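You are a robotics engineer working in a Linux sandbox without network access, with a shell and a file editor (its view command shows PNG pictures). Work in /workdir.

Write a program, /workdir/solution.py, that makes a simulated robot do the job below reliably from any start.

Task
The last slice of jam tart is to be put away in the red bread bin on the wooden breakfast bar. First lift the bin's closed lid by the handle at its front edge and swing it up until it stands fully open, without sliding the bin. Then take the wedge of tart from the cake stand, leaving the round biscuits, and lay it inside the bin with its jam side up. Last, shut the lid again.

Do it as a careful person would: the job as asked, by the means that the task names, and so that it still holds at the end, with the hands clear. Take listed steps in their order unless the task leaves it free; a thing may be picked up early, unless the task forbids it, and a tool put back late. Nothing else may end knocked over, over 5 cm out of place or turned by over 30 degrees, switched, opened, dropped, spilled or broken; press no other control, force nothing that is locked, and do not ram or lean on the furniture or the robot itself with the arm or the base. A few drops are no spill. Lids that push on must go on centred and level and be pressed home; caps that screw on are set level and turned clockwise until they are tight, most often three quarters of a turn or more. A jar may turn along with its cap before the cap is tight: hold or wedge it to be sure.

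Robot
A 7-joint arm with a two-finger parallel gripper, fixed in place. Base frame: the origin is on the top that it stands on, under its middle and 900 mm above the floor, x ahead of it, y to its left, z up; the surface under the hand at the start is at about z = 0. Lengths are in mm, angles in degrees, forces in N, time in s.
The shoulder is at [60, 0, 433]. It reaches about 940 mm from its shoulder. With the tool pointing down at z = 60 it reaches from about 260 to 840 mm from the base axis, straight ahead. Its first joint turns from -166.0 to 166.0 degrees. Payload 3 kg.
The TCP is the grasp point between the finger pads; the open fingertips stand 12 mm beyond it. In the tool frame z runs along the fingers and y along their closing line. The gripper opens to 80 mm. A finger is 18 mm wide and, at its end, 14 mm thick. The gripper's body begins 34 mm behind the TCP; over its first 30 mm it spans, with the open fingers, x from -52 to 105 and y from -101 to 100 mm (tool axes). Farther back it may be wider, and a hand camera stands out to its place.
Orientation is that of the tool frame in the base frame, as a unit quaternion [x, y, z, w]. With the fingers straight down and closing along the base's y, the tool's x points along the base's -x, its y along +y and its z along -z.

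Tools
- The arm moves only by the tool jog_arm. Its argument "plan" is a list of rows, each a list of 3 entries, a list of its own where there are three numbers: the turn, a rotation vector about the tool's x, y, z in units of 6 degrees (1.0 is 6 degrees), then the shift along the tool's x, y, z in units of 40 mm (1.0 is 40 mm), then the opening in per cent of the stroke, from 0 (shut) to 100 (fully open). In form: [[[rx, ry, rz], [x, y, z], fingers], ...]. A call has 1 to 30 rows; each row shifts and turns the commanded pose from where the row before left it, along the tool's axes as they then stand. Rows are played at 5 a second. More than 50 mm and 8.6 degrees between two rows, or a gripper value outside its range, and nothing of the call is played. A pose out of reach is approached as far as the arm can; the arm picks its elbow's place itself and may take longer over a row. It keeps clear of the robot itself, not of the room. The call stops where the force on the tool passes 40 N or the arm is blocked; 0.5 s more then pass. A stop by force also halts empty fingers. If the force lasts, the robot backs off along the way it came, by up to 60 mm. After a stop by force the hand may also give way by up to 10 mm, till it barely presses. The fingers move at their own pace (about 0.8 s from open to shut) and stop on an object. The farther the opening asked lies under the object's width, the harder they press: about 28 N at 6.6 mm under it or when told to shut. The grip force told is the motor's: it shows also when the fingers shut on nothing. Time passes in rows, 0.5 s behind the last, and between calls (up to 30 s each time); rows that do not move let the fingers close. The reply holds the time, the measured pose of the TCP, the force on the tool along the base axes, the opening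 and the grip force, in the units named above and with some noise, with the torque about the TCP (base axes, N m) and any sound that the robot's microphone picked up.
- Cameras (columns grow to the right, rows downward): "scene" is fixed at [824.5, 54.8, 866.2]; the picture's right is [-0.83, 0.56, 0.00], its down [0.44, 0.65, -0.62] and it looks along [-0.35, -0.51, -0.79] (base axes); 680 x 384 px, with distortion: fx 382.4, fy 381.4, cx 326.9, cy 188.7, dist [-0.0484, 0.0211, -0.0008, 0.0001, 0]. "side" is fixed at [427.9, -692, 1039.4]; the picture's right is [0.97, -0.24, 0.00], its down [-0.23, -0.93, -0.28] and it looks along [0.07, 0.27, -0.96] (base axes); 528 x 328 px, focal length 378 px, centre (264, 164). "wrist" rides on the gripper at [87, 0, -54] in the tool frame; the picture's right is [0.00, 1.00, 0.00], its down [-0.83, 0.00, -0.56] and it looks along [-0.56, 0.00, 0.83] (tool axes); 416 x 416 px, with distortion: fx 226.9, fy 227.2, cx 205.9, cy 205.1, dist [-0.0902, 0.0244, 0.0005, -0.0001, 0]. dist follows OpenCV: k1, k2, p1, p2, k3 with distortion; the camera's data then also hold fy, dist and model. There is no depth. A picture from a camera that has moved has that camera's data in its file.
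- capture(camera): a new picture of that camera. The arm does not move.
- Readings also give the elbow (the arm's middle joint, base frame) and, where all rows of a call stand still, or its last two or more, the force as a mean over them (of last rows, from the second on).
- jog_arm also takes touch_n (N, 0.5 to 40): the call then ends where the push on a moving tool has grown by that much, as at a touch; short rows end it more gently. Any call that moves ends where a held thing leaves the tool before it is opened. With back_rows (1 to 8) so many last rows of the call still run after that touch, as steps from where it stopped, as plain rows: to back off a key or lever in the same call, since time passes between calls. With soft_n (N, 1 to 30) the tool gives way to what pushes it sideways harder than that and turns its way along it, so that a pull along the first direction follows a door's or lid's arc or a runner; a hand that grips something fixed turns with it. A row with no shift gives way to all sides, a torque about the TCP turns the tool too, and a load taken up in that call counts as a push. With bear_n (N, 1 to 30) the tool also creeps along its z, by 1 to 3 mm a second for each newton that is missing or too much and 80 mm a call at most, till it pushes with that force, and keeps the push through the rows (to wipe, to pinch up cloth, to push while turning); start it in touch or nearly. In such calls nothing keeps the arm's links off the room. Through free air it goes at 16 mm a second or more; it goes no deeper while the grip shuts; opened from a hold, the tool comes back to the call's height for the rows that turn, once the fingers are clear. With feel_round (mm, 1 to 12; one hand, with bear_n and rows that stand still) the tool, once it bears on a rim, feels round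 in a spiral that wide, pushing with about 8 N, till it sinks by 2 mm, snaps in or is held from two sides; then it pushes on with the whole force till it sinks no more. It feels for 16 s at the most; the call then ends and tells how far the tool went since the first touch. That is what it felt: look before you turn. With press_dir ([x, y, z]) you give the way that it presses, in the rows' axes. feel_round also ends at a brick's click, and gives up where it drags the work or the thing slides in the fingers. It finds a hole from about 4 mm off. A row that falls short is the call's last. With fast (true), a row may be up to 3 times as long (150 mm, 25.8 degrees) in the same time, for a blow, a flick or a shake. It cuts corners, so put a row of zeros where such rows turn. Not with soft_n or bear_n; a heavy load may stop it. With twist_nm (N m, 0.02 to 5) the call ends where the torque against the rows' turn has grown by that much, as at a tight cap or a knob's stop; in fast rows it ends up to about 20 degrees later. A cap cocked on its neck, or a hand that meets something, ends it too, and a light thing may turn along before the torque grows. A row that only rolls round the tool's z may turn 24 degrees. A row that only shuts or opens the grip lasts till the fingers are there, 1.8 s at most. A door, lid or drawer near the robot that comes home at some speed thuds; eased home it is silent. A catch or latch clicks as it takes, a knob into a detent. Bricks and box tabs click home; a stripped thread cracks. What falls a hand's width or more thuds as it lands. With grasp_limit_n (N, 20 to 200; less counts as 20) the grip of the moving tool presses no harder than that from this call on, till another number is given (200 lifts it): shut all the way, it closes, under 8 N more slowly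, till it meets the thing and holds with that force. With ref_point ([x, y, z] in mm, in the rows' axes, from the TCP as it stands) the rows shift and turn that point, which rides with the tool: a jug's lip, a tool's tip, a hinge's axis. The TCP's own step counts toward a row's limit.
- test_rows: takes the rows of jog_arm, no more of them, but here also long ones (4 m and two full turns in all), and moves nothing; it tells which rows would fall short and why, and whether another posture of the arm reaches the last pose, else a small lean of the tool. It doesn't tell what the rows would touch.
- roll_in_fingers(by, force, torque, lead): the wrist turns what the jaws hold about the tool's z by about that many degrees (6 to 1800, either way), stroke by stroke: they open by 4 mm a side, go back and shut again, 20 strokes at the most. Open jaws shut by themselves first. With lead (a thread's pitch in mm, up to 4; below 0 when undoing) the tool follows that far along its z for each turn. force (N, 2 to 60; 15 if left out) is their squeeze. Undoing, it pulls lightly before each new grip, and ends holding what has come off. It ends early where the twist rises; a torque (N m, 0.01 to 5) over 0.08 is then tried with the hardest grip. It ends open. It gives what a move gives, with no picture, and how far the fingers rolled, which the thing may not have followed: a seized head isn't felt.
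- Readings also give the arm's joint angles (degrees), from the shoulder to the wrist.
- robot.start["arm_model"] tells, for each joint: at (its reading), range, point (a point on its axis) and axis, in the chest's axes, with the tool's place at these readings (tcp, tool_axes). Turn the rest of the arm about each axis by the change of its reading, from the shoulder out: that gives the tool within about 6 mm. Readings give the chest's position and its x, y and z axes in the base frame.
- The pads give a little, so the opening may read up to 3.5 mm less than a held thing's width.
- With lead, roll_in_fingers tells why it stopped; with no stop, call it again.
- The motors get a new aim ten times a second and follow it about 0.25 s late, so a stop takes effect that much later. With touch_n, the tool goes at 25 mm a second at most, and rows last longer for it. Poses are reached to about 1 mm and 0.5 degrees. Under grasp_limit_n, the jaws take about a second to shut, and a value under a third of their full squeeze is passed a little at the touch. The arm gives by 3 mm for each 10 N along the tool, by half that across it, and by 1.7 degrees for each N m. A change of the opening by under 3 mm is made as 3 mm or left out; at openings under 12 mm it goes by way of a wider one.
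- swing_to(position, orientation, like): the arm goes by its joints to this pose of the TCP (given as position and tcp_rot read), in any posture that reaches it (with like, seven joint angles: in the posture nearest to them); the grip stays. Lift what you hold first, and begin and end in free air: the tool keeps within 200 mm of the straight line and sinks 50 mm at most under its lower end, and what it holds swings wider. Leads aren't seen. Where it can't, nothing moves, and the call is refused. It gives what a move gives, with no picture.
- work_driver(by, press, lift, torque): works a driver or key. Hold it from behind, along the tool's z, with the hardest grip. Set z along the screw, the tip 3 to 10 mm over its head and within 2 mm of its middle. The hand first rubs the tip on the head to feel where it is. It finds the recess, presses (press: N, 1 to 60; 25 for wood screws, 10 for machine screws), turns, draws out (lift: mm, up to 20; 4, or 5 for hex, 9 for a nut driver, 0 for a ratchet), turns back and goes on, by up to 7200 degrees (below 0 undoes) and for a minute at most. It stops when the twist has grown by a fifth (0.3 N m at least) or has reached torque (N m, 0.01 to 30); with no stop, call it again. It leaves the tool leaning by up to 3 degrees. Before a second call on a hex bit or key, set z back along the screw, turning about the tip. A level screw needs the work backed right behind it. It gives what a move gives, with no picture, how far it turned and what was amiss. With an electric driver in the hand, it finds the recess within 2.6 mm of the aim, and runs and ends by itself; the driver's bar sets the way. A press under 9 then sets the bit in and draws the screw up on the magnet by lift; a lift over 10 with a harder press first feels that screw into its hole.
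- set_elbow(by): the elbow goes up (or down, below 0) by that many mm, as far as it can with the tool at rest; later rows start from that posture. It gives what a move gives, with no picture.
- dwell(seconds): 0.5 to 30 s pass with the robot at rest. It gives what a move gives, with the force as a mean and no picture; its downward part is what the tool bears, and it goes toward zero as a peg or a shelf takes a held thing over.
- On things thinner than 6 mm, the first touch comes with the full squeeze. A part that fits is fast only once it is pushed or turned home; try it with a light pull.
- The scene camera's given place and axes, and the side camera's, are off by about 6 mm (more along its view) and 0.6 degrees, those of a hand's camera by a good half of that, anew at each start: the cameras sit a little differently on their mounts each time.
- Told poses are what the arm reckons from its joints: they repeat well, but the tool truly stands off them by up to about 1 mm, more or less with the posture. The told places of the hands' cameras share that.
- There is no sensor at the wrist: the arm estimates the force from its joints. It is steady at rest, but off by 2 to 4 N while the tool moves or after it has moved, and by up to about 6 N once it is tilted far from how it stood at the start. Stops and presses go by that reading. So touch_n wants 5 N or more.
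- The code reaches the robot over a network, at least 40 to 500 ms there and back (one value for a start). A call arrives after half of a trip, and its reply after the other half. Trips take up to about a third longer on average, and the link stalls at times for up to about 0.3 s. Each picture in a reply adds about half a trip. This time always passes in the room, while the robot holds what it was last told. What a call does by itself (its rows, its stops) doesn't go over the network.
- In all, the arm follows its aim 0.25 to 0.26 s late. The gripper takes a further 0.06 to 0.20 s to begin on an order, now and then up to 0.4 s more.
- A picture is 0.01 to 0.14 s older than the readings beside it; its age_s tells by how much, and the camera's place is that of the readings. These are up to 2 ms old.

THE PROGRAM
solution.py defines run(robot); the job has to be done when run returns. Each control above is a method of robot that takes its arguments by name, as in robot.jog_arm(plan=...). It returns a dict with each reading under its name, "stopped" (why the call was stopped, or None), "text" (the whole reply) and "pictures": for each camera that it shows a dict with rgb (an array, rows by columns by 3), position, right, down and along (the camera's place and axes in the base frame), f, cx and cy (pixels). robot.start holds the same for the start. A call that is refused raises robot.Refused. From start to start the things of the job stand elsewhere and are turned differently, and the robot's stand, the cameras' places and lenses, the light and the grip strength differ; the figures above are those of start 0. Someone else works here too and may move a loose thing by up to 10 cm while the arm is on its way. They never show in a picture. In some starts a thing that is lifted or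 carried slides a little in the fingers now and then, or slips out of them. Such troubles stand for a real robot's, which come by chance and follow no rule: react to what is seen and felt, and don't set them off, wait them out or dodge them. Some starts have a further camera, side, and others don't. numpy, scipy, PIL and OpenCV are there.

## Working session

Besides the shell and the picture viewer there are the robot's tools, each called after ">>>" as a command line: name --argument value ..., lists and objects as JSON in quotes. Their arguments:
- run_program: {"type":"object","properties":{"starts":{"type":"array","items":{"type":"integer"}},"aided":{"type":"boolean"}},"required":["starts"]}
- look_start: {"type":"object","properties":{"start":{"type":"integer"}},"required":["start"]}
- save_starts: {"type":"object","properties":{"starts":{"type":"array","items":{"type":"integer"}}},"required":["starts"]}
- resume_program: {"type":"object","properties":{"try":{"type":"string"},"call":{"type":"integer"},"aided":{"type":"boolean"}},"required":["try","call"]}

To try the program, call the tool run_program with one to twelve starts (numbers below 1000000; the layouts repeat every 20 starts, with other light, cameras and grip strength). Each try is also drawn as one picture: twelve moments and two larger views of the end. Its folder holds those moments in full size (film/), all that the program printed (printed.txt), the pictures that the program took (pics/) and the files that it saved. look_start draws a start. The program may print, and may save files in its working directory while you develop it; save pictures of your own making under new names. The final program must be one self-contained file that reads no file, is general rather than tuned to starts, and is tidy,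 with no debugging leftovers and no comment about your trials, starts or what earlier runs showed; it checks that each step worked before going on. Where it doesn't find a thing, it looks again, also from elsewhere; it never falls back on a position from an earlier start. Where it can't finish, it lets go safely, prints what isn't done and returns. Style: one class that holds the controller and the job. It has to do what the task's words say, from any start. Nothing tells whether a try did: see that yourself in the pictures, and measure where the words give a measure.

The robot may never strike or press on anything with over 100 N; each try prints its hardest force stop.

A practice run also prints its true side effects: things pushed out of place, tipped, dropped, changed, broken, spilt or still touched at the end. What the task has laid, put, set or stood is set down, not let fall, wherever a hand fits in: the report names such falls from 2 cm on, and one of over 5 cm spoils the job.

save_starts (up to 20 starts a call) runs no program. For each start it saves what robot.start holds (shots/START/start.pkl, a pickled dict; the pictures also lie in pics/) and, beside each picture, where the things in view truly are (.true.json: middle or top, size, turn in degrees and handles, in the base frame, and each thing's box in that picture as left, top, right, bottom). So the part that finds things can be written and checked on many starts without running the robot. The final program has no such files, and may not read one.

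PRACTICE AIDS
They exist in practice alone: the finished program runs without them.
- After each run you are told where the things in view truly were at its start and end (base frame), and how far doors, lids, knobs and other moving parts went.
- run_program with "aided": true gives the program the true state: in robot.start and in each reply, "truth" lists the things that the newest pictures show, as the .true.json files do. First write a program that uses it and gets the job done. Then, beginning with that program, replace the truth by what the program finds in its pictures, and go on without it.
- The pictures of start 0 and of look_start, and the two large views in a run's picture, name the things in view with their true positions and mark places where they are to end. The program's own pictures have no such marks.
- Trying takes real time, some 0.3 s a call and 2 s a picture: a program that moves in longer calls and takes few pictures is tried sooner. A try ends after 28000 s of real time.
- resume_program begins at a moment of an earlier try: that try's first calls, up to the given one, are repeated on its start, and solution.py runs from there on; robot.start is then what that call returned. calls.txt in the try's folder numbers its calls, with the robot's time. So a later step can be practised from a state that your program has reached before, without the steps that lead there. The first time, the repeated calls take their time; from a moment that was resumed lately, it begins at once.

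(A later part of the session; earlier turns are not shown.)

```bash
cd /workdir && sed -n 420,860p solution.py
```

```text
    points = np.asarray(points, float)
    hull = ConvexHull(points)
    own, other = np.repeat(hull.equations, 3, axis=0), hull.equations[hull.neighbors.ravel()]
    ends = hull.simplices[:, [[1, 2], [0, 2], [0, 1]]].reshape(-1, 2)
    return dict(planes=np.unique(hull.equations.round(6), axis=0), edges=points[ends], own=own, other=other,
                shade=shade)


def prism(profile, axis, low, high, shade):
    return solid([np.insert(np.array(point, float), axis, level) for point in profile for level in (low, high)], shade)


def cast(model, eye, ways):
    """How many times its way each ray goes till it meets the model, and the shade there (0 if it misses)."""
    nearest, shade = np.full(len(ways), np.inf), np.zeros(len(ways))
    for part in model:
        rate = ways @ part["planes"][:, :3].T
        reach = -(part["planes"] @ np.append(eye, 1)) / np.where(rate == 0, 1e-9, rate)
        enter, leave = np.where(rate < 0, reach, 0).max(axis=1), np.where(rate < 0, np.inf, reach).min(axis=1)
        hit = (enter < leave) & (enter < nearest)
        nearest[hit], shade[hit] = enter[hit], part["shade"]
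    return nearest, shade


def shades(model, view, seen, spots):
    return cast(model, local(seen, (0, 0, 0)), rays(view, spots) @ seen[:3, :3])[1]


def outline(model, spacing, view, seen):
    """Points on the model's edges where its shade changes in the view, with the higher shade to their left."""
    eye = local(seen, (0, 0, 0))
    edges = np.vstack([part["edges"][(part["own"] @ np.append(eye, 1) > 0) & (part["other"] @ np.append(eye, 1) <= 0)]
                       for part in model])
    points, directions = along_edges(edges, spacing)
    spots, normals = across(view, seen, points, directions)
    keep = (sample(view["clear"], spots) > 0) & (cast(model, eye, points - eye)[0] > 0.99)
    points, directions, spots, normals = points[keep], directions[keep], spots[keep], normals[keep]
    near, far = [shades(model, view, seen, spots + gap * normals) - shades(model, view, seen, spots - gap * normals)
                 for gap in (0.1, 1.5)]
    keep = (near != 0) & (near == far)
    return points[keep], (directions * near[:, None])[keep]


def fit_model(views, channel, models, spacing, guess, spread, reaches):
    """The pose near the guess at which the model for each view fits best, and the share of its edges found."""
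    model_in = {id(view): model for view, model in zip(views, models)}
    values, share = fit_edges(views, channel, lambda view, seen: outline(model_in[id(view)], spacing, view, seen),
                              lambda values, view: np.linalg.inv(view["eye"]) @ guess @ nudge(values),
                              np.array(spread, float), reaches)
    return guess @ nudge(values), share


def ground_plan(view, channel, centre, half, cell):
    """A channel redrawn from above on the level of `centre`: the map (NaN where unseen) and its cells' places."""
    steps = np.arange(-half, half + cell / 2, cell)
    places = centre + np.stack([*np.meshgrid(steps, steps), np.zeros((len(steps), len(steps)))], axis=-1)
    spots = pixels(view, local(view["eye"], places))
    return np.where(sample(view["clear"], spots) > 0, sample(view[channel], spots), np.nan), places


def on_level(view, spot, z):
    """The place at height z that shows at a spot."""
    way = view["eye"][:3, :3] @ rays(view, np.asarray(spot, float))
    return view["eye"][:3, 3] + way * (z - view["eye"][2, 3]) / min(way[2], -1e-3)


# ---------------------------------------------------------------- the hand in its own camera

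def pad_edges(gap):
    """Points and directions on the borders of both dark pads, in the tool frame."""
    edges = PAD_EDGES + (0, gap / 2, 0)
    return along_edges(np.vstack([edges, edges[:, ::-1] * (1, -1, 1)]), 1.2)


def mask_hand(view, seen, gap):
    """Marks what the hand, at the pose `seen` in the camera's axes, hides in the view."""
    for part, side in itertools.product(FINGER_PARTS, (1, -1)):
        corners = pixels(view, apply(seen, (part + (0, gap / 2, 0)) * (1, side, 1)))
        cv2.fillConvexPoly(view["clear"], cv2.convexHull(corners.round().astype(np.int32)), 0)
    view["clear"][int(pixels(view, apply(seen, PALM_EDGE))[1]):] = 0
    view["clear"] = cv2.erode(view["clear"], np.ones((5, 5)), borderValue=0)


# ---------------------------------------------------------------- finding the bin

def arc(radius, first, last, count):
    angles = np.radians(np.linspace(first, last, count))
    return list(zip(radius * np.cos(angles), HINGE_Z + radius * np.sin(angles)))


def bin_model(lid):
    """The bin's red sheets and black side walls. The shiny handle only hides what is behind it."""
    back, top = BIN_BACK + 0.6, HINGE_Z + BIN_RADIUS
    wall = arc(BIN_RADIUS, 0, 90, 13) + [(BIN_BACK, top), (BIN_BACK, BAR_Z), (BIN_RADIUS, BAR_Z)]
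    sheets = [itertools.product((back, LID_RADIUS - 2), (BAR_Z + 1, HINGE_Z)),
              itertools.product((back, back + 4), (HINGE_Z, top - 2.3)),
              itertools.product((back, 0), (top - 5, top - 2.3)),
              arc(LID_RADIUS, lid - 1.5, 90, 3 + int((90 - lid) / 7)) + arc(LID_RADIUS - 3, lid - 1.5, 90, 2)]
    middle = HANDLE_ANGLE + lid
    handle = arc(LID_RADIUS, middle - 2.5, middle + 2.5, 2) + arc(HANDLE_RADIUS + 7, middle - 2, middle + 2, 2)
    return ([prism(wall, 1, side * BIN_INNER_HALF, side * BIN_HALF, 0) for side in (1, -1)]
            + [prism(sheet, 1, -BIN_INNER_HALF, BIN_INNER_HALF, 1) for sheet in sheets]
            + [prism(handle, 1, -HANDLE_HALF - 3, HANDLE_HALF + 3, np.nan)])


def upright(frame, z):
    return flat_pose(frame[0, 3], frame[1, 3], z, yaw_of(frame))


def red_patches(view):
    """The red patches of about the bin's size within the arm's reach, each as a mask and a place."""
    for darkest in (0.22, 0.1):
        red = ((view["red"] > 0.25) & (view["light"] > darkest)).astype(np.uint8)
        _, labels, stats, middles = cv2.connectedComponentsWithStats(
            cv2.morphologyEx(red, cv2.MORPH_CLOSE, np.ones((5, 5))))
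        for label in 1 + np.argsort(-stats[1:, cv2.CC_STAT_AREA])[:3]:
            middle = on_level(view, middles[label], 140.0)
            size = np.sqrt(stats[label, cv2.CC_STAT_AREA]) * local(view["eye"], middle)[2] / view["lens"][0, 0]
            if 150 < size < 500 and np.hypot(*middle[:2]) < 1200:
                yield (labels == label).astype(np.float32), middle


def spot_bin(view, lid):
    """Looks anywhere in a view for the bin, with its front to the robot. Returns (share of edges found, pose)."""
    model, best = bin_model(lid), (0.0, None)
    for mask, middle in red_patches(view):
        patch = dict(view, red=cv2.GaussianBlur(mask, (0, 0), 1.5))
        for yaw in np.degrees(np.arctan2(-middle[1], -middle[0])) + np.arange(-60, 61, 20):
            guess = flat_pose(*middle[:2], 0, yaw) @ pose((-60, 0, 0))
            guess, _ = fit_model([patch], "red", [model], 20, guess, (80, 80, 0.1, 0.01, 0.01, 20), (40, 30, 20, 10))
            guess, share = fit_model([view], "red", [model], 12, guess, (20, 20, 4, 0.3, 0.3, 5), (6, 4, 2))
            if share > best[0] and local(guess, (0, 0, 0))[0] > BIN_RADIUS:
                best = (share, upright(guess, 0))
        if best[0] > 0.9:
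            break
    return best


def lid_angle(view, frame, expected):
    """The lid's angle, from where its handle and lettering break the red; None if they don't show."""
    angles = np.arange(-3, LID_OPEN + 3.1, 0.5)

    def dip(radius, angle, clear_of, along):
        turns = np.radians(angles[:, None] + angle + clear_of * np.array([-1, -0.4, -0.2, 0, 0.2, 0.4, 1]))[..., None]
        points = np.broadcast_arrays(radius * np.cos(turns), along, HINGE_Z + radius * np.sin(turns))
        spots = pixels(view, local(view["eye"], apply(frame, np.stack(points, axis=-1))))
        red, clear = sample(view["red"], spots), sample(view["clear"], spots).min(axis=1)
        return np.clip(((np.minimum(red[:, 0], red[:, -1]) - red[:, 1:-1].mean(axis=1)) * clear).mean(axis=1), 0, None)

    def mark(radius, angle, clear_of, half):
        beside = np.outer((1, -1), np.linspace(half + 20, half + 45, 10)).ravel()
        return dip(radius, angle, clear_of, np.linspace(-half, half, 40)) - dip(radius, angle, clear_of, beside)

    score = (mark(HANDLE_RADIUS, HANDLE_ANGLE, 3.0, 42)
             + mark(LID_RADIUS, LETTERS_ANGLE, 6.0, 29) * (angles + LETTERS_ANGLE < 85))
    score[np.abs(angles - expected) < 5] *= 1.5
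    return float(np.clip(angles[score.argmax()], 0, LID_OPEN)) if score.max() > 0.12 else None


# ---------------------------------------------------------------- finding the stand and the tart

def spot_stand(view, centre, half):
    """Looks around `centre` for the white plate with a green and a gold ring.
    Returns (share of the rings found, its middle)."""
    cell = 3.0
    colour, places = ground_plan(view, "tint", np.array([*centre[:2], STAND_Z]), half + STAND_RADIUS, cell)
    margin, score = int(STAND_RADIUS / cell), 0.0
    size = len(colour) - 2 * margin
    for angle in np.radians(np.arange(0, 360, 10)):
        offsets = np.outer([GREEN_RING - 9, GREEN_RING, GREEN_RING + 9, GOLD_RING - 12, GOLD_RING],
                           (np.sin(angle), np.cos(angle)))
        inner, green, outer, brim, gold = [colour[row:row + size, column:column + size]
                                           for row, column in margin + np.round(offsets / cell).astype(int)]
        rings = np.minimum((green - np.maximum(inner, outer)) / 0.05, (gold - np.maximum(brim, outer)) / 0.1)
        score = score + np.clip(np.nan_to_num(rings), 0, 1) / 36
    row, column = np.unravel_index(score.argmax(), score.shape)
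    return score[row, column], places[margin + row, margin + column]


def tart_models():
    """The slice by whether its jam is up: its base, jam, lattice and crust, or else its base and crust."""
    def base(levels):
        return np.array([(x, y, z) for inset, z in (*levels, (0, 13.6), (1.5, 15.3))
                         for x, y in ((inset - 52.4, 3.2 - inset / 2), (44.3 - inset, 28.9 - inset),
                                      (54.2 - inset, 3.9),
                                      (44.3 - inset, inset - 28.9), (inset - 52.4, inset / 2 - 3.2))])

    def rod(a, b, profile):
        side = np.cross(np.append(np.subtract(b, a), 0), UP)
        return np.array([np.append(end, z) + sign * width / 2 * side / np.linalg.norm(side)
                         for end in (a, b) for width, z in profile for sign in (1, -1)])

    def crust(top):
        profile = ((8, 10), (14.6, 15.7), top)
        return [rod((44.9, -23.7), (49.3, 4.6), profile), rod((49.3, 3), (41.5, 25.4), profile)]

    strip = ((6.7, TART_TOP), (7.1, 17.5), (4.5, 19.8))
    lattice = [rod((-34.3, 5), (39.1, 19.5), strip), rod((-4.3, -9.3), (11.4, 13.1), strip)]
    jam = prism([(-52.8, 0.4), (37, 21.3), (38.5, -22.3)], 2, 15.3, TART_TOP, 0)
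    return {True: [jam] + [solid(part, 1) for part in (base([(0, 0)]), *lattice, *crust((7.3, 21.6)))],
            False: [solid(part * (1, -1, -1) + TART_THICK * UP, 1)
                    for part in (base([(1.3, 0), (0, 1.6)]), *crust((13, TART_THICK)))]}


TART_MODELS = tart_models()


def tart_plan():
    """A grid on the tart's top, and which of its points lie on pastry, on jam and just outside the slice."""
    steps = np.arange(-68, 68.1, TART_CELL)
    grid = np.stack([*np.meshgrid(steps, steps), np.full((len(steps), len(steps)), TART_TOP)], axis=-1)
    reach, shade = [image.reshape(grid.shape[:2])
                    for image in cast(TART_MODELS[True], 1e4 * UP, grid.reshape(-1, 3) - 1e4 * UP)]
    body = np.isfinite(reach)
    return grid, [shade == 1, body & (shade == 0), ndimage.binary_dilation(body, iterations=4) & ~body]


TART_GRID, TART_PARTS = tart_plan()


def tart_guesses(view, z):
    """The likeliest ways for a tart to lie at about height z in the view, each as (jam up, pose)."""
    colour, places = ground_plan(view, "yellow", on_level(view, view["lens"][:2, 2], z + TART_TOP), 300, TART_CELL)
    if not np.isfinite(colour).any():
        return []
    colour = np.nan_to_num(colour, nan=np.nanmedian(colour)).astype(np.float32)
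    yaws, guesses = np.arange(0, 360, 7.5), []
    for jam_up, weights in ((True, (1, -0.7, -0.3)), (False, (0.6, 0.4, -1))):
        pattern = sum(weight * part / part.sum() for weight, part in zip(weights, TART_PARTS)).astype(np.float32)
        scores = np.stack([cv2.filter2D(colour, -1, ndimage.rotate(pattern, -yaw, reshape=False, order=1))
                           for yaw in yaws])
        peaks = np.argwhere(scores == ndimage.maximum_filter(scores, (5, 9, 9), mode=("wrap", "nearest", "nearest")))
        peaks = peaks[np.argsort(-scores[tuple(peaks.T)])[:3]]
        guesses += [(jam_up, flat_pose(*places[row, column, :2], z, yaws[k])) for k, row, column in peaks]
    return guesses


def fit_tart(views, jam_up, guess, spread):
    """The tart's pose near a guess, and the share of its edges that were found."""
    closeness = max(1.0, 0.7 * views[0]["lens"][0, 0] / apart(views[0]["eye"], guess)[0])
    return fit_model(views, "yellow", [TART_MODELS[jam_up]] * len(views), 2.5, guess, spread,
                     closeness * np.array([8, 5, 3, 2]))


def edgewise_guesses(view):
    """How a tart may stand on an edge in the view: the best match for each of a few lumps of its colour."""
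    colour, places = ground_plan(view, "pastry", on_level(view, view["lens"][:2, 2] * (1, 0.6), 40), 420, 3.0)
    colour = np.float32(np.nan_to_num(colour, nan=np.median(view["pastry"])))
    lumps = (cv2.GaussianBlur(colour, (0, 0), 4) - cv2.GaussianBlur(colour, (0, 0), 12))[45:-45, 45:-45]
    peaks = np.argwhere(lumps == ndimage.maximum_filter(lumps, 25))
    for row, column in peaks[np.argsort(-lumps[tuple(peaks.T)])[:4]]:
        window, cells = colour[row:row + 91, column:column + 91], places[row + 15:row + 76, column + 15:column + 76]
        finds = []
        for (bearing, height), yaw in itertools.product(TART_EDGES, range(0, 360, 15)):
            axes = turn(UP, yaw) @ turn((0, 1, 0), 90) @ turn(UP, -bearing)
            frame = pose((*(cells[30, 30] - axes @ (BALANCE, 0, 8))[:2], HINGE_Z / 2 + height), axes)
            eye = local(frame, view["eye"][:3, 3])
            ways = local(frame, cells).reshape(-1, 3) - eye
            reach, shade = np.float32(cast(TART_MODELS[True], eye, ways)).reshape(2, 61, 61)
            near = np.float32(ndimage.binary_dilation(np.isfinite(reach), iterations=4))
            scores = cv2.matchTemplate(window, shade, cv2.TM_CCOEFF_NORMED, mask=near)
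            _, score, _, spot = cv2.minMaxLoc(np.where(scores <= 1, scores, 0))
            finds.append((score, shifted(frame, 3.0 * np.array([*spot, 15]) - 45)))
        score, frame = max(finds, key=lambda find: find[0])
        if score > 0.6:
            yield frame


def spot_edgewise(views):
    """The pose of a tart that stands on an edge, if two of the views agree on one; else None."""
    finds = [(view, guess) for view in views for guess in edgewise_guesses(view)]
    fits = [fit_tart([one, other], True, guess, LYING_ANYHOW)
            for (one, guess), (other, second) in itertools.permutations(finds, 2)
            if one is not other and max(apart(guess, second)) < 45]
    frame, share = max(fits, key=lambda fit: fit[1], default=(None, 0.0))
    return frame if share > 0.7 else None


def has_tart_colours(view, jam_up, frame):
    """Whether the view shows a tart's colours at that pose: jam within pastry, or plain pastry that stands out."""
    spots = pixels(view, local(view["eye"], apply(frame, TART_GRID)))
    colour, clear = sample(view["yellow"], spots), sample(view["clear"], spots) > 0
    eye = local(frame, view["eye"][:3, 3])
    if min(clear[part].mean() for part in TART_PARTS) < 0.5 or np.linalg.norm(eye) > 520:
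        return False
    pastry, jam = [np.median(colour[part & clear]) for part in TART_PARTS[:2]]
    if jam_up:
        return pastry > 0.1 and jam < min(0.7 * pastry, pastry - 0.08)
    beside = np.isinf(cast(TART_MODELS[jam_up], eye, TART_GRID.reshape(-1, 3) - eye)[0]).reshape(clear.shape)
    around = colour[TART_PARTS[2] & clear & beside] < 0.8 * pastry
    return pastry > 0.15 and jam > 0.8 * pastry and around.sum() > 0.9 * len(around)


def tart_matches(view, jam_up, frames):
    """How well the view agrees (up to 1) with a tart at each of these poses, which lie close together."""
    spots = 5.0 * np.argwhere(view["clear"][::5, ::5])[:, ::-1]
    ways = rays(view, spots) @ view["eye"][:3, :3].T
    reach, shade = np.stack([cast(TART_MODELS[jam_up], local(frame, view["eye"][:3, 3]), ways @ frame[:3, :3])
                             for frame in frames], axis=1)
    near = np.isfinite(reach).any(axis=0)
    rows = np.vstack([sample(view["pastry"], spots[near]), shade[:, near]])
    rows -= rows.mean(axis=1, keepdims=True)
    rows /= np.linalg.norm(rows, axis=1, keepdims=True) + 1e-9
    return rows[1:] @ rows[0]


class TartJob:
    """The robot's controller and the job."""

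    def __init__(self, robot):
        self.robot = robot
        self.chain = arm_chain(robot.start["arm_model"], np.array(robot.start["chest position"]))
        self.note(robot.start)
        self.opening = 80.0
        self.cameras = list(robot.start["pictures"])
        self.camera = np.linalg.inv(self.tool) @ view_of(robot.start["pictures"]["wrist"])["eye"]
        self.mount = np.eye(4)      # from the hand camera's given pose to its true one
        self.pad_views, self.pad_scores = [], 0.0
        self.bin, self.bin_views, self.lid = None, [], 0.0
        self.stand = None
        self.tart, self.jam_up = None, True
        self.balance, self.squash = BALANCE, SQUASH
        self.rake_bearings = itertools.cycle((0, 60, -60))

    # ------------------------------------------------------------ moving

    def note(self, reply):
        """Takes in the readings of a reply."""
        self.tool = pose(reply["position"], Rotation.from_quat(reply["tcp_rot"]).as_matrix())
        self.aim = self.tool
        self.q = np.radians(reply["joint angles"])
        self.gap, self.squeeze = reply["finger_gap"], reply["finger_force"]
        self.stopped = reply.get("stopped")

    def row(self, a, b):
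        move = np.linalg.inv(a) @ b
        spin = Rotation.from_matrix(move[:3, :3]).as_rotvec(degrees=True)
        return [(spin / 6).tolist(), (move[:3, 3] / 40).tolist(), float(np.clip(self.opening / 0.8, 0, 100))]

    def glide(self, goals, step=30.0, spin=6.0, held=False, **how):
        """Moves the tool through the poses by rows of at most `step` and `spin`. False if it was stopped.
        While the hand is `held` by something, the rows go on from the last aim, not from the reading."""
        poses = [self.aim if held else self.tool]
        for goal in goals:
            distance, angle = apart(poses[-1], goal)
            poses += between(poses[-1], goal, int(np.ceil(max(distance / step, angle / spin, 1e-6))))
        if "touch_n" in how and not held:
            poses += poses[-1:] * 2     # such a call returns at once, so let the arm catch up in it
        for first in range(1, len(poses), 30):
            part = [self.aim if held else self.tool] + poses[first:first + 30]
            self.note(self.robot.jog_arm(plan=[self.row(a, b) for a, b in zip(part, part[1:])], **how))
            if self.stopped:
                return False
            self.aim = part[-1]
        distance, angle = apart(self.tool, poses[-1])
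        return distance < 12 and angle < 4

    def remaining(self, goals):
        """The goals that still lie ahead after a stop on the way through them."""
        nearest = int(np.argmin([apart(self.tool, goal)[0] for goal in goals]))
        if nearest + 1 < len(goals):
            nearest += apart(self.tool, goals[nearest + 1])[0] <= apart(goals[nearest], goals[nearest + 1])[0]
        return goals[nearest:]

    def feel(self, goals, step, touch, held=False):
        """Moves gently through the poses. A touch is tried again; False if the tool then gets no farther."""
        for attempt in range(6):
            before = self.tool
            if self.glide(goals, step=step, held=held, touch_n=touch):
                return True
            if apart(self.tool, goals[-1])[0] < 0.7:
                return True
            if attempt and apart(self.tool, before)[0] < 2.5:
                break
            goals = self.remaining(goals)
        return False

    def fingers(self, opening):
        """Opens or shuts the fingers with the arm at rest."""
        aim, self.opening = self.aim, opening
        self.note(self.robot.jog_arm(plan=[self.row(aim, aim)]))
        if not self.stopped:
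            self.aim = aim

    def wait(self, seconds):
        aim = self.aim
        self.note(self.robot.dwell(seconds=seconds))
        self.aim = aim

    def swing(self, goal):
        """Goes by the joints to a posture. False if there is no clear way or the arm didn't get there."""
        marks = self.transit(goal, hollow=self.lid > LID_OPEN - 5)
        if marks is None:
            return False
        for a, b in zip(marks, marks[1:]):
            for q in np.linspace(a, b, 1 + int(np.ceil(np.abs(b - a).max() / np.radians(50))))[1:]:
                tool = forward(self.chain, q[None])[0][0]
                try:
                    self.note(self.robot.swing_to(position=tool[:3, 3].tolist(), like=np.degrees(q).tolist(),
                                                  orientation=Rotation.from_matrix(tool[:3, :3]).as_quat().tolist()))
                except self.robot.Refused:
                    return False
                if self.stopped:
                    return False
        return True

    def in_reach(self, goals):
        """Asks the robot whether it can take the tool through these poses from where it is."""
        poses = [self.tool] + list(goals)
        reply = self.robot.test_rows(plan=[self.row(a, b) for a, b in zip(poses, poses[1:])])
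        return "every row is in reach" in reply["text"]

    def take_up(self, options, hollow=False):
        """Goes to the start of the best option that the arm can follow to its end, and returns its choice."""
        tried = []
        for choice, postures in self.rank(options, hollow):
            if any(np.abs(postures[0] - q).max() < 0.3 for q in tried):
                continue
            tried.append(postures[0])
            path = forward(self.chain, postures)[0]
            if self.swing(postures[0]) and (len(path) == 1 or self.in_reach(path[1:])):
                return choice
            if len(tried) == 6:
                break
        return None

    # ------------------------------------------------------------ planning

    def room(self, points, hollow):
        """Distance from each point to the nearest thing. Unknown things are under CLUTTER_Z or over LAMP_Z."""
        rooms = [robot_distance(points, self.chain), LAMP_Z - points[..., 2]]
        if self.bin is None:
            rooms.append(points[..., 2] - CLUTTER_Z)
        else:
            at_bin = local(self.bin, points)
            out, _, ground = (0, 0, BAR_Z) if self.tart is None else local(self.bin, self.tart[:3, 3])
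            clear, ground = max(CLEAR_X, out + 125), min(ground, BAR_Z)
            rooms += [bin_distance(at_bin, hollow),
                      points[..., 2] - np.interp(at_bin[..., 0], (clear, max(clear + 60, 560)), (ground, CLUTTER_Z))]
            if self.stand is not None:
                beyond = np.abs(at_bin[..., 1]) - abs(local(self.bin, self.stand)[1]) - STAND_RADIUS
```

```bash
cd /workdir && sed -n 860,1200p solution.py
```

```text
                beyond = np.abs(at_bin[..., 1]) - abs(local(self.bin, self.stand)[1]) - STAND_RADIUS
                beyond = np.minimum(beyond, CLEAR_X - at_bin[..., 0])
                rooms.append(points[..., 2] - np.interp(beyond, (0, 80), (ground, BAR_CLUTTER_Z)))
        if self.stand is not None:
            rooms.append(stand_distance(points, self.stand, STAND_Z + 22))
        return np.min(rooms, axis=0)

    def hand_room(self, tools, hollow):
        return (self.room(carried(tools, HAND_BALLS[:, :3]), hollow) - HAND_BALLS[:, 3]).min(-1)

    def arm_room(self, q, hollow):
        """For each posture, how far the arm stays from things, and the hand from the upper arm."""
        tool, points, _, links = forward(self.chain, q)
        centres, radii = arm_balls(self.chain, links)
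        to_upper_arm = rod_distance(carried(tool, HAND_BALLS[:, :3]), points[:, :1], points[:, 2:3]).min(-1) - 80
        return np.minimum((self.room(centres, hollow) - radii).min(-1), to_upper_arm)

    def posture_cost(self, q, hollow):
        """Cost of each posture for the arm's nearness to things, to itself and to its joints' stops."""
        low, high = self.chain["limits"]
        play = np.degrees(np.minimum(q - low, high - q).min(-1))
        return shortfall(self.arm_room(q, hollow), 35.0) + shortfall(play, 20.0)

    def seeds(self, goals):
        """Postures to start the search for each goal from: the present one and five swings of the elbow."""
        wrist = goals[:, :3, 3] - 207 * goals[:, :3, 2] - self.chain["points"][0]
        bearing = np.arctan2(wrist[:, 1], wrist[:, 0])
        seeds = [np.tile(self.q, (len(goals), 1))]
        for swing in (0, -35, 35, -75, 75):
            q = np.tile(np.radians([swing, 20, -swing, 110, 0, 50, 0]), (len(goals), 1))
            q[:, 0] += bearing
            roll = forward(self.chain, q)[0][:, :3, :3].transpose(0, 2, 1) @ goals[:, :3, :3]
            roll = np.arctan2(roll[:, 1, 0] - roll[:, 0, 1], roll[:, 0, 0] + roll[:, 1, 1])
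            middle = self.chain["limits"][:, 6].mean()
            q[:, 6] = middle + np.radians(wrap(np.degrees(roll - middle)))
            seeds.append(np.clip(q, *self.chain["limits"]))
        return np.stack(seeds, 1)

    def rank(self, options, hollow=False, from_here=False):
        """Sorts options, each (choice, cost, tool path), by how well the arm can follow their paths.
        Returns the feasible ones as (choice, postures along the path), best first."""
        if not options:
            return []
        paths = np.array([option[2] for option in options])
        cost = np.array([option[1] for option in options]) + shortfall(self.hand_room(paths, hollow).min(-1), 14.0)
        which = np.argsort(cost)[:400]
        seeds = self.seeds(paths[which, 0])[:, :1 if from_here else None]
        which = np.repeat(which, seeds.shape[1])
        q, miss = inverse(self.chain, seeds.reshape(-1, 7), paths[which, 0], 20)
        cost = cost[which] + 0.25 * np.abs(q - self.q).sum(-1) + 1000 * (miss > 1)
        postures, worst = q[:, None], self.posture_cost(q, hollow)
        for step in range(1, paths.shape[1]):
            alive = cost + worst < 1000
            which, cost, worst, postures = which[alive], cost[alive], worst[alive], postures[alive]
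            if not len(which):
                return []
            q, miss = inverse(self.chain, postures[:, -1], paths[which, step], 4)
            leap = np.clip(np.abs(q - postures[:, -1]).max(-1) - 0.45, 0, None)
            worst = np.maximum(worst, self.posture_cost(q, hollow) + 20 * leap + 1000 * (miss > 1.5))
            postures = np.concatenate([postures, q[:, None]], axis=1)
        cost += worst
        return [(options[which[i]][0], postures[i]) for i in np.argsort(cost) if cost[i] < 1000]

    def lid_options(self, start, end):
        """Ways to hold the handle while the lid goes from one angle to another."""
        options = []
        for hold in itertools.product((1, -1), (44, 49, 54), (48, 56, 68, 82), (0, -12, 12, -24, 24, -36, 36),
                                      (0, -25, 25)):
            _, slope_shut, slope_open, slant, along = hold
            arc = [self.bin @ handle_grip(hold, lid) for lid in np.linspace(start, end, 7)]
            path = [backed(arc[0], 130), backed(arc[0], 60)] + arc + [backed(arc[-1], 45), backed(arc[-1], 90)]
            cost = (slant / 20) ** 2 + abs(along) / 50 + abs(slope_open - slope_shut) / 60
            options.append((hold, cost, path))
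        return options

    def carry_path(self, tart, grip, route):
        """The tool's way with the tart from where it lies to the bin's floor. A route is: how far the
        tart is turned, how deep in the bin it is laid, and how it passes the bin's side wall."""
        spin, depth, out, height, early = route
        x, y, z = local(self.bin, tart[:3, 3])
        if abs(y) > BIN_INNER_HALF:
            side = np.clip(y, -BIN_HALF - 25, BIN_HALF + 25)
            corners = [(out, side, height, early), (0.75 * out + 30, side / 4, max(1.35 * height - 95, CARRY_Z), 1)]
        else:
            out = max(x, min(80 + 2 * abs(spin), 190))
            corners = [(out, 0.7 * y, CARRY_Z, 0), (out, 0, CARRY_Z, 1)]
        marks = [(x, y, max(z + 20, HINGE_Z + 16), 0), *corners, (min(out, depth + 50), 0, CARRY_Z, 1),
                 (depth, 0, HINGE_Z + 14, 1), (depth, 0, HINGE_Z, 1)]
        return [tart @ grip] + [flat_pose(*apply(self.bin, mark[:3]), yaw_of(tart) + spin * mark[3]) @ grip
                                for mark in through(marks, (5, 4, 3, 2, 1))]

    def over(self, tart, grip, height):
        """A pose on the way down to a grip on the tart. That way comes from its narrow end, so that the
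        fingers need little room beside it, and in the bin from under the roof's edge."""
        tool = tart @ shifted(grip, (-0.45 * min(height, 23), 0, 0))
        inside = self.support(tool[:3, 3]) == HINGE_Z
        return shifted(tool, height * UP + inside * max(height - 23, 0) * self.bin[:3, 0])

    def carry_options(self, tart, places):
        """Ways to take the tart and to lay it in the bin at one of the places."""
        grips = [(cost, tart_grip(flip, lean, self.balance)) for cost, flip, lean in TART_GRIPS]
        options = []
        for (cost, heading, depth), (toll, *passing) in itertools.product(places, PASSES):
            route = (wrap(yaw_of(self.bin) + heading - yaw_of(tart)), depth, *passing)
            way = np.array(self.carry_path(tart, np.eye(4), route))
            body = carried(way[2:], TART_OUTLINE)
            at_bin = local(self.bin, body)
            room = min(bin_distance(at_bin, True).min(), stand_distance(body, self.stand, STAND_Z + 8).min())
            cost += toll + shortfall(room, 12.0) + abs(route[0]) / 150 + depth / 25
            for grip_cost, grip in grips if cost < 1000 else ():
                path = list(way @ grip)
                path = [self.over(tart, grip, 85)] + path + self.way_out(path)
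                options.append(((grip, route), cost + grip_cost, path))
        return options

    def turn_options(self, tart):
        """Ways to turn over a tart that lies at this pose in the bin."""
        tip = local(self.bin, apply(tart, TART_OUTLINE[0]))
        away, options = (TURN_X - tip[0]) * self.bin[:3, 0] @ tart[:3, :3], []
        for (cost, lean), way in itertools.product(TURN_GRIPS, (1, -1)):
            grip = tart_grip(1, lean, 0)
            grip[0, 3] += TURN_PINCH - apply(grip, PAD_CORNER)[0]
            path = list(tart @ turn_path(grip, way, away))
            options.append(((grip, way, away), cost, [self.over(tart, grip, 85), *path, backed(path[-1], 70)]))
        return options

    def turning_places(self):
        """Places at which the arm can turn the tart over and, as a last resort, one to take a new grip at."""
        options = [((heading, depth), cost, path) for heading, depth in TURN_PLACES
                   for _, cost, path in self.turn_options(self.bin @ flat_pose(depth, 0, HINGE_Z, heading))]
        places = dict.fromkeys(place for place, _ in self.rank(options, hollow=True))
        return [(3 * order, *place) for order, place in enumerate(places)] + [(40, 180, 115)]

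    def rake_options(self, tart, liked):
        """Ways to slide the tart into the open with the shut fingers, best in the bin's direction `liked`."""
        middle = apply(tart, (BALANCE, 0, 0))
        rim = apply(tart, through([*TART_OUTLINE, TART_OUTLINE[0]], (12, 3, 3, 12)))
        hands = [flat_pose(0, 0, 2, yaw) @ tart_grip(1, lean, 0) for yaw in range(0, 360, 30) for lean in RAKE_LEANS]
        options = []
        for bearing, length in itertools.product(range(-75, 76, 15), (40, 75, 110)):
            start = flat_pose(*middle, yaw_of(self.bin) + bearing)
            way, (ahead, aside, _) = start[:3, 0], local(start, rim).T
            end = (middle + length * way) * (1, 1, 0)
            openness = self.room(end + np.outer((115, 190), UP), True).min()
            scraping = bin_distance(local(self.bin, rim + np.linspace(15, length, 6)[:, None, None] * way), True).min()
            cost = abs(bearing - liked) / 15 + length / 30 - openness / 5 + shortfall(scraping, 10.0)
            for hand in hands if cost < 900 else ():
                tips = apply(hand, SHUT_FINGERS)
                back = ahead[np.abs(aside) < 24].min() - tips[tips[:, 2] < TART_THICK + 3, 0].max() - 6
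                behind = start @ shifted(hand, (back, -hand[1, 3], 0))
                last = shifted(behind, (length + 6) * way)
                path = np.array([backed(shifted(behind, 25 * UP), 70), shifted(behind, 25 * UP), behind, last,
                                 shifted(last, 25 * UP - 10 * way)])
                walls = bin_distance(local(self.bin, path[:, :3, 3]), True).min() - 20
                options.append((list(path), cost + 5 * (1 + hand[2, 2]) + shortfall(walls, 10.0), path))
        return options

    def tip_options(self, tart):
        """Ways to tip a tart that stands on an edge onto its base, with the shut fingers high on its face."""
        corners, way = apply(tart, TART_OUTLINE), 0.35 * UP - tart[:3, 2] * (1, 1, 0)
        end = (apply(tart, (BALANCE, 0, 0)) + corners[corners[:, 2].argmax()]) / 2 + 9 * UP
        options = []
        for yaw, lean in itertools.product(range(0, 360, 30), RAKE_LEANS):
            last = flat_pose(*end, yaw) @ tart_grip(1, lean, PAD_HALF)
            first = shifted(last, -45 * way)
            path = np.array([backed(shifted(first, 40 * UP), 70), first, last, shifted(last, 40 * UP)])
            walls = bin_distance(local(self.bin, path[:, :3, 3]), True).min() - 20
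            if last[:2, 2] @ way[:2] > -0.1:
                options.append((list(path), 5 * (1 + last[2, 2]) + shortfall(walls, 10.0), path))
        return options

    @staticmethod
    def way_out(path):
        """The open hand's way back from the end of a carry, over the tart."""
        return [shifted(path[-1], 20 * UP), shifted(path[-4], 10 * UP), shifted(path[-7], 15 * UP)]

    def view_options(self, target, distance, facing=None):
        """Poses from which the hand's camera sees the target above the fingers, best along `facing`."""
        options = []
        for yaw, tilt, reach in itertools.product(range(0, 360, 30), (-20, 0, 15, 30), (1.0, 0.85, 1.2)):
            axes = turn(UP, yaw) @ turn((0, -1, 0), tilt) @ np.diag([-1.0, 1, -1])
            sight = axes @ (-0.34, 0, 0.94)
            tool = pose(target - reach * distance * sight - axes @ self.camera[:3, 3], axes)
            cost = 5 * abs(reach - 1) + 4 * np.linalg.norm(sight - (-UP if facing is None else facing))
            options.append((tool, cost + shortfall(self.hand_room(tool, False), 80.0), [tool]))
        return options

    def transit(self, goal, hollow):
        """Postures that lead to the goal posture, clear of everything, or None."""
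        ends = np.array([self.q, goal])
        vias, easy = [ends], dict(self.chain, limits=self.chain["limits"] + np.radians([[6], [-6]]))
        for rise in (70, 150, 260):
            tools = forward(self.chain, vias[-1])[0]
            spoke = (tools[:, :3, 3] - self.chain["points"][0]) * (1, 1, 0)
            tools[:, :3, 3] += 0.25 * spoke * (480 / np.linalg.norm(spoke, axis=1, keepdims=True) - 1) * (rise > 70)
            tools[:, 2, 3] = forward(self.chain, ends)[0][:, 2, 3] + rise
            vias.append(inverse(easy, vias[-1], tools, 12)[0])
        best, best_cost = None, 1000.0
        for up, down in itertools.product(range(4), repeat=2):
            marks = [via[0] for via in vias[:up + 1]] + [via[1] for via in vias[down::-1]]
            q = np.vstack([np.linspace(a, b, 3 + int(np.abs(b - a).max() / 0.06)) for a, b in zip(marks, marks[1:])])
            tools = forward(self.chain, q)[0]
            tips = self.room(carried(tools, np.array([[0, -47.0, 3], [0, 47, 3]])), hollow).min(-1) - 12
            off_ends = np.linalg.norm(tools[:, None, :3, 3] - tools[[0, -1], :3, 3], axis=-1).min(-1)
            under_way, cost = np.abs(q - ends[:, None]).max(-1).min(0) > 0.05, 0.6 * (up + down)
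            for room, plenty in ((np.minimum(self.hand_room(tools, hollow), tips), 60), (self.arm_room(q, hollow), 35)):
                wanted = np.minimum(max(min(room[0], room[-1]), 1.0) + 0.3 * off_ends, plenty)
                cost += shortfall(room, wanted)[under_way].max(initial=0)
            if cost < best_cost:
                best, best_cost = marks, cost
        return best

    # ------------------------------------------------------------ looking

    def look(self, camera="wrist"):
        """A new view. One from the hand is corrected for the camera's seat and has the fingers masked."""
        view = view_of(self.robot.capture(camera=camera)["pictures"][camera])
        if camera == "wrist":
            if len(self.pad_views) < 9 and self.squeeze < 0.5:
                self.calibrate(dict(lens=view["lens"], light=view["light"], gap=self.gap))
            view["hand"] = view["eye"] @ np.linalg.inv(self.camera)
            view["eye"] = view["eye"] @ self.mount
            mask_hand(view, np.linalg.inv(self.camera @ self.mount), self.gap)
        return view

    def calibrate(self, view):
        """Works out how the hand's camera sits on its mount from where the finger pads show."""
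        seen, (points, directions) = np.linalg.inv(self.camera), pad_edges(view["gap"])
        normals = across(view, seen, points, directions)[1]
        spots = pixels(view, apply(seen, points) - MOUNT_SHIFTS[:, None])
        soft = cv2.GaussianBlur(view["light"], (0, 0), 1.5)
        self.pad_scores += (sample(soft, spots + 3 * normals) - sample(soft, spots - 3 * normals)).mean(axis=1)
        self.pad_views.append(view)
        rough = pose(MOUNT_SHIFTS[self.pad_scores.argmax()])
        values, share = fit_edges(self.pad_views, "light", lambda view, _: pad_edges(view["gap"]),
                                  lambda values, _: np.linalg.inv(self.camera @ rough @ nudge(values)),
                                  np.array([6, 6, 6, 0.4, 0.4, 0.4]), (4, 2, 2))
        if share > 0.5:
            self.mount = rough @ nudge(values)

    def look_from_above(self, target, distance, facing=None):
        """Takes the open hand to where its camera sees the target. False if it can't get there."""
        if self.opening < 80:
            self.fingers(80)
        return self.take_up(self.view_options(target, distance, facing), hollow=self.lid_is(LID_OPEN, 5)) is not None

    def survey(self, with_stand):
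        """Finds the bin roughly, and the stand if asked: with all cameras, from here and then from elsewhere."""
        bin_found, stand_found = False, not with_stand
        for bearing in (None, 0, 50, -50, 100, -100):
            if bearing is not None and not self.look_from_above(turn(UP, bearing) @ (600, 0, STAND_Z), 520):
                continue
            views = [self.look(camera) for camera in self.cameras]
            if not bin_found:
                share, frame = max((spot_bin(view, self.lid) for view in views), key=lambda find: find[0])
                if share > 0.6:
                    self.bin, self.bin_views, bin_found = frame, [], True
            if not stand_found:
                share, middle = max((spot_stand(view, (150, 0), 950) for view in views), key=lambda find: find[0])
                if share > 0.25:
                    self.stand, stand_found = middle, True
            if bin_found and stand_found:
                return
        raise RuntimeError("the cake stand was not found" if bin_found else "the bread bin was not found")

    def see_bin(self, view):
        """Refines the bin's pose and the lid's angle by a view from the hand. False if it isn't as expected."""
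        def fit(views, guess):
            return fit_model(views, "red", [view["model"] for view in views], 8, guess,
                             (15, 15, 0.3, 0.03, 0.03, 4), (16, 8, 4, 2))

        view["model"] = bin_model(self.lid)
        frame, share = fit([view], self.bin)
        lid = lid_angle(view, frame, self.lid)
        if lid is None:
            return False
        if self.lid_is(lid, 3):
            lid = self.lid
        else:
            view["model"] = bin_model(lid)
            frame, share = fit([view], self.bin)
        if share < 0.5:
            return False
        unmoved = apart(frame, self.bin)[0] < 8
        self.bin_views = self.bin_views[-3:] * bool(unmoved) + [view]
        self.bin, self.lid = upright(fit(self.bin_views, frame)[0], 0), lid
        return True

    def study_bin(self):
        """Measures the bin and its lid from above, searching anew if need be. Returns the view."""
        for distance in (420, 500, 360):
            self.look_from_above(apply(self.bin, (70, 0, 130)), distance, -self.bin[:3, :3] @ (0.55, 0, 0.83))
            view = self.look()
            if self.see_bin(view):
                return view
            self.survey(with_stand=False)
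        raise RuntimeError("the bread bin could not be measured")

    def lid_is(self, angle, within):
        return abs(self.lid - angle) <= within

    def support(self, place):
        """The height of what lies under a place: the stand's plate, the bin's floor or the bar."""
        x, y, _ = local(self.bin, place)
        if np.linalg.norm(place[:2] - self.stand[:2]) < STAND_RADIUS - 10 and place[2] > STAND_Z - 30:
            return STAND_Z
        return HINGE_Z if BIN_BACK < x < LID_RADIUS and abs(y) < BIN_INNER_HALF else BAR_Z

    def see_tart(self, view):
        """Finds the tart and which side is up, where it was or anywhere in the view. False if it doesn't show."""
        def fit(jam_up, guess):
            frame, share = fit_tart([view], jam_up, guess, LYING_FLAT)
            sure = share > 0.6 and has_tart_colours(view, jam_up, frame)
            return share * sure, jam_up, guess @ upright(np.linalg.inv(guess) @ frame, 0)

        finds = [(0.0, True, None) if self.tart is None else fit(self.jam_up, self.tart)]
        if finds[0][0] < 0.7:
            for jam_up, guess in tart_guesses(view, STAND_Z) + tart_guesses(view, BAR_Z):
                spot = pixels(view, local(view["eye"], apply(guess, TART_TOP * UP)))
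                floor = max(self.support(on_level(view, spot, z + TART_TOP)) for z in (STAND_Z, HINGE_Z))
                for z in (floor, floor / 2, 0.0) if floor == BAR_Z else (floor,):
                    finds.append(fit(jam_up, flat_pose(*on_level(view, spot, z + TART_TOP)[:2], z, yaw_of(guess))))
        share, jam_up, frame = max(finds, key=lambda find: find[0])
        if share:
            self.tart, self.jam_up = frame, jam_up
        return share > 0

    def lies_on(self, floor):
        return all(self.support(corner) == floor for corner in apply(self.tart, TART_OUTLINE))

    def measure_tart(self, view):
        """Looks at a tart that may lie aslant, or at any height, from two more sides. False if they disagree."""
        views = [view]
        for side in (0.45, -0.45):
            if self.look_from_above(self.tart[:3, 3], 220, -self.bin[:3, :3] @ (0.35, side, 0.82)):
                views.append(self.look())
        sight = self.tart[:3, 3] - view["eye"][:3, 3]
        frame, share = max((fit_tart(views, self.jam_up, shifted(self.tart, sight * rise / sight[2]), LYING_ANYHOW)
                            for rise in (0, -12, 12)), key=lambda find: find[1])
        for z in (0.0, self.support(apply(frame, (BALANCE, 0, 0)) + 5 * self.bin[:3, 0])):
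            if np.all(np.less(apart(frame, upright(frame, z)), (10, 12) if z == HINGE_Z else (5, 4))):
```

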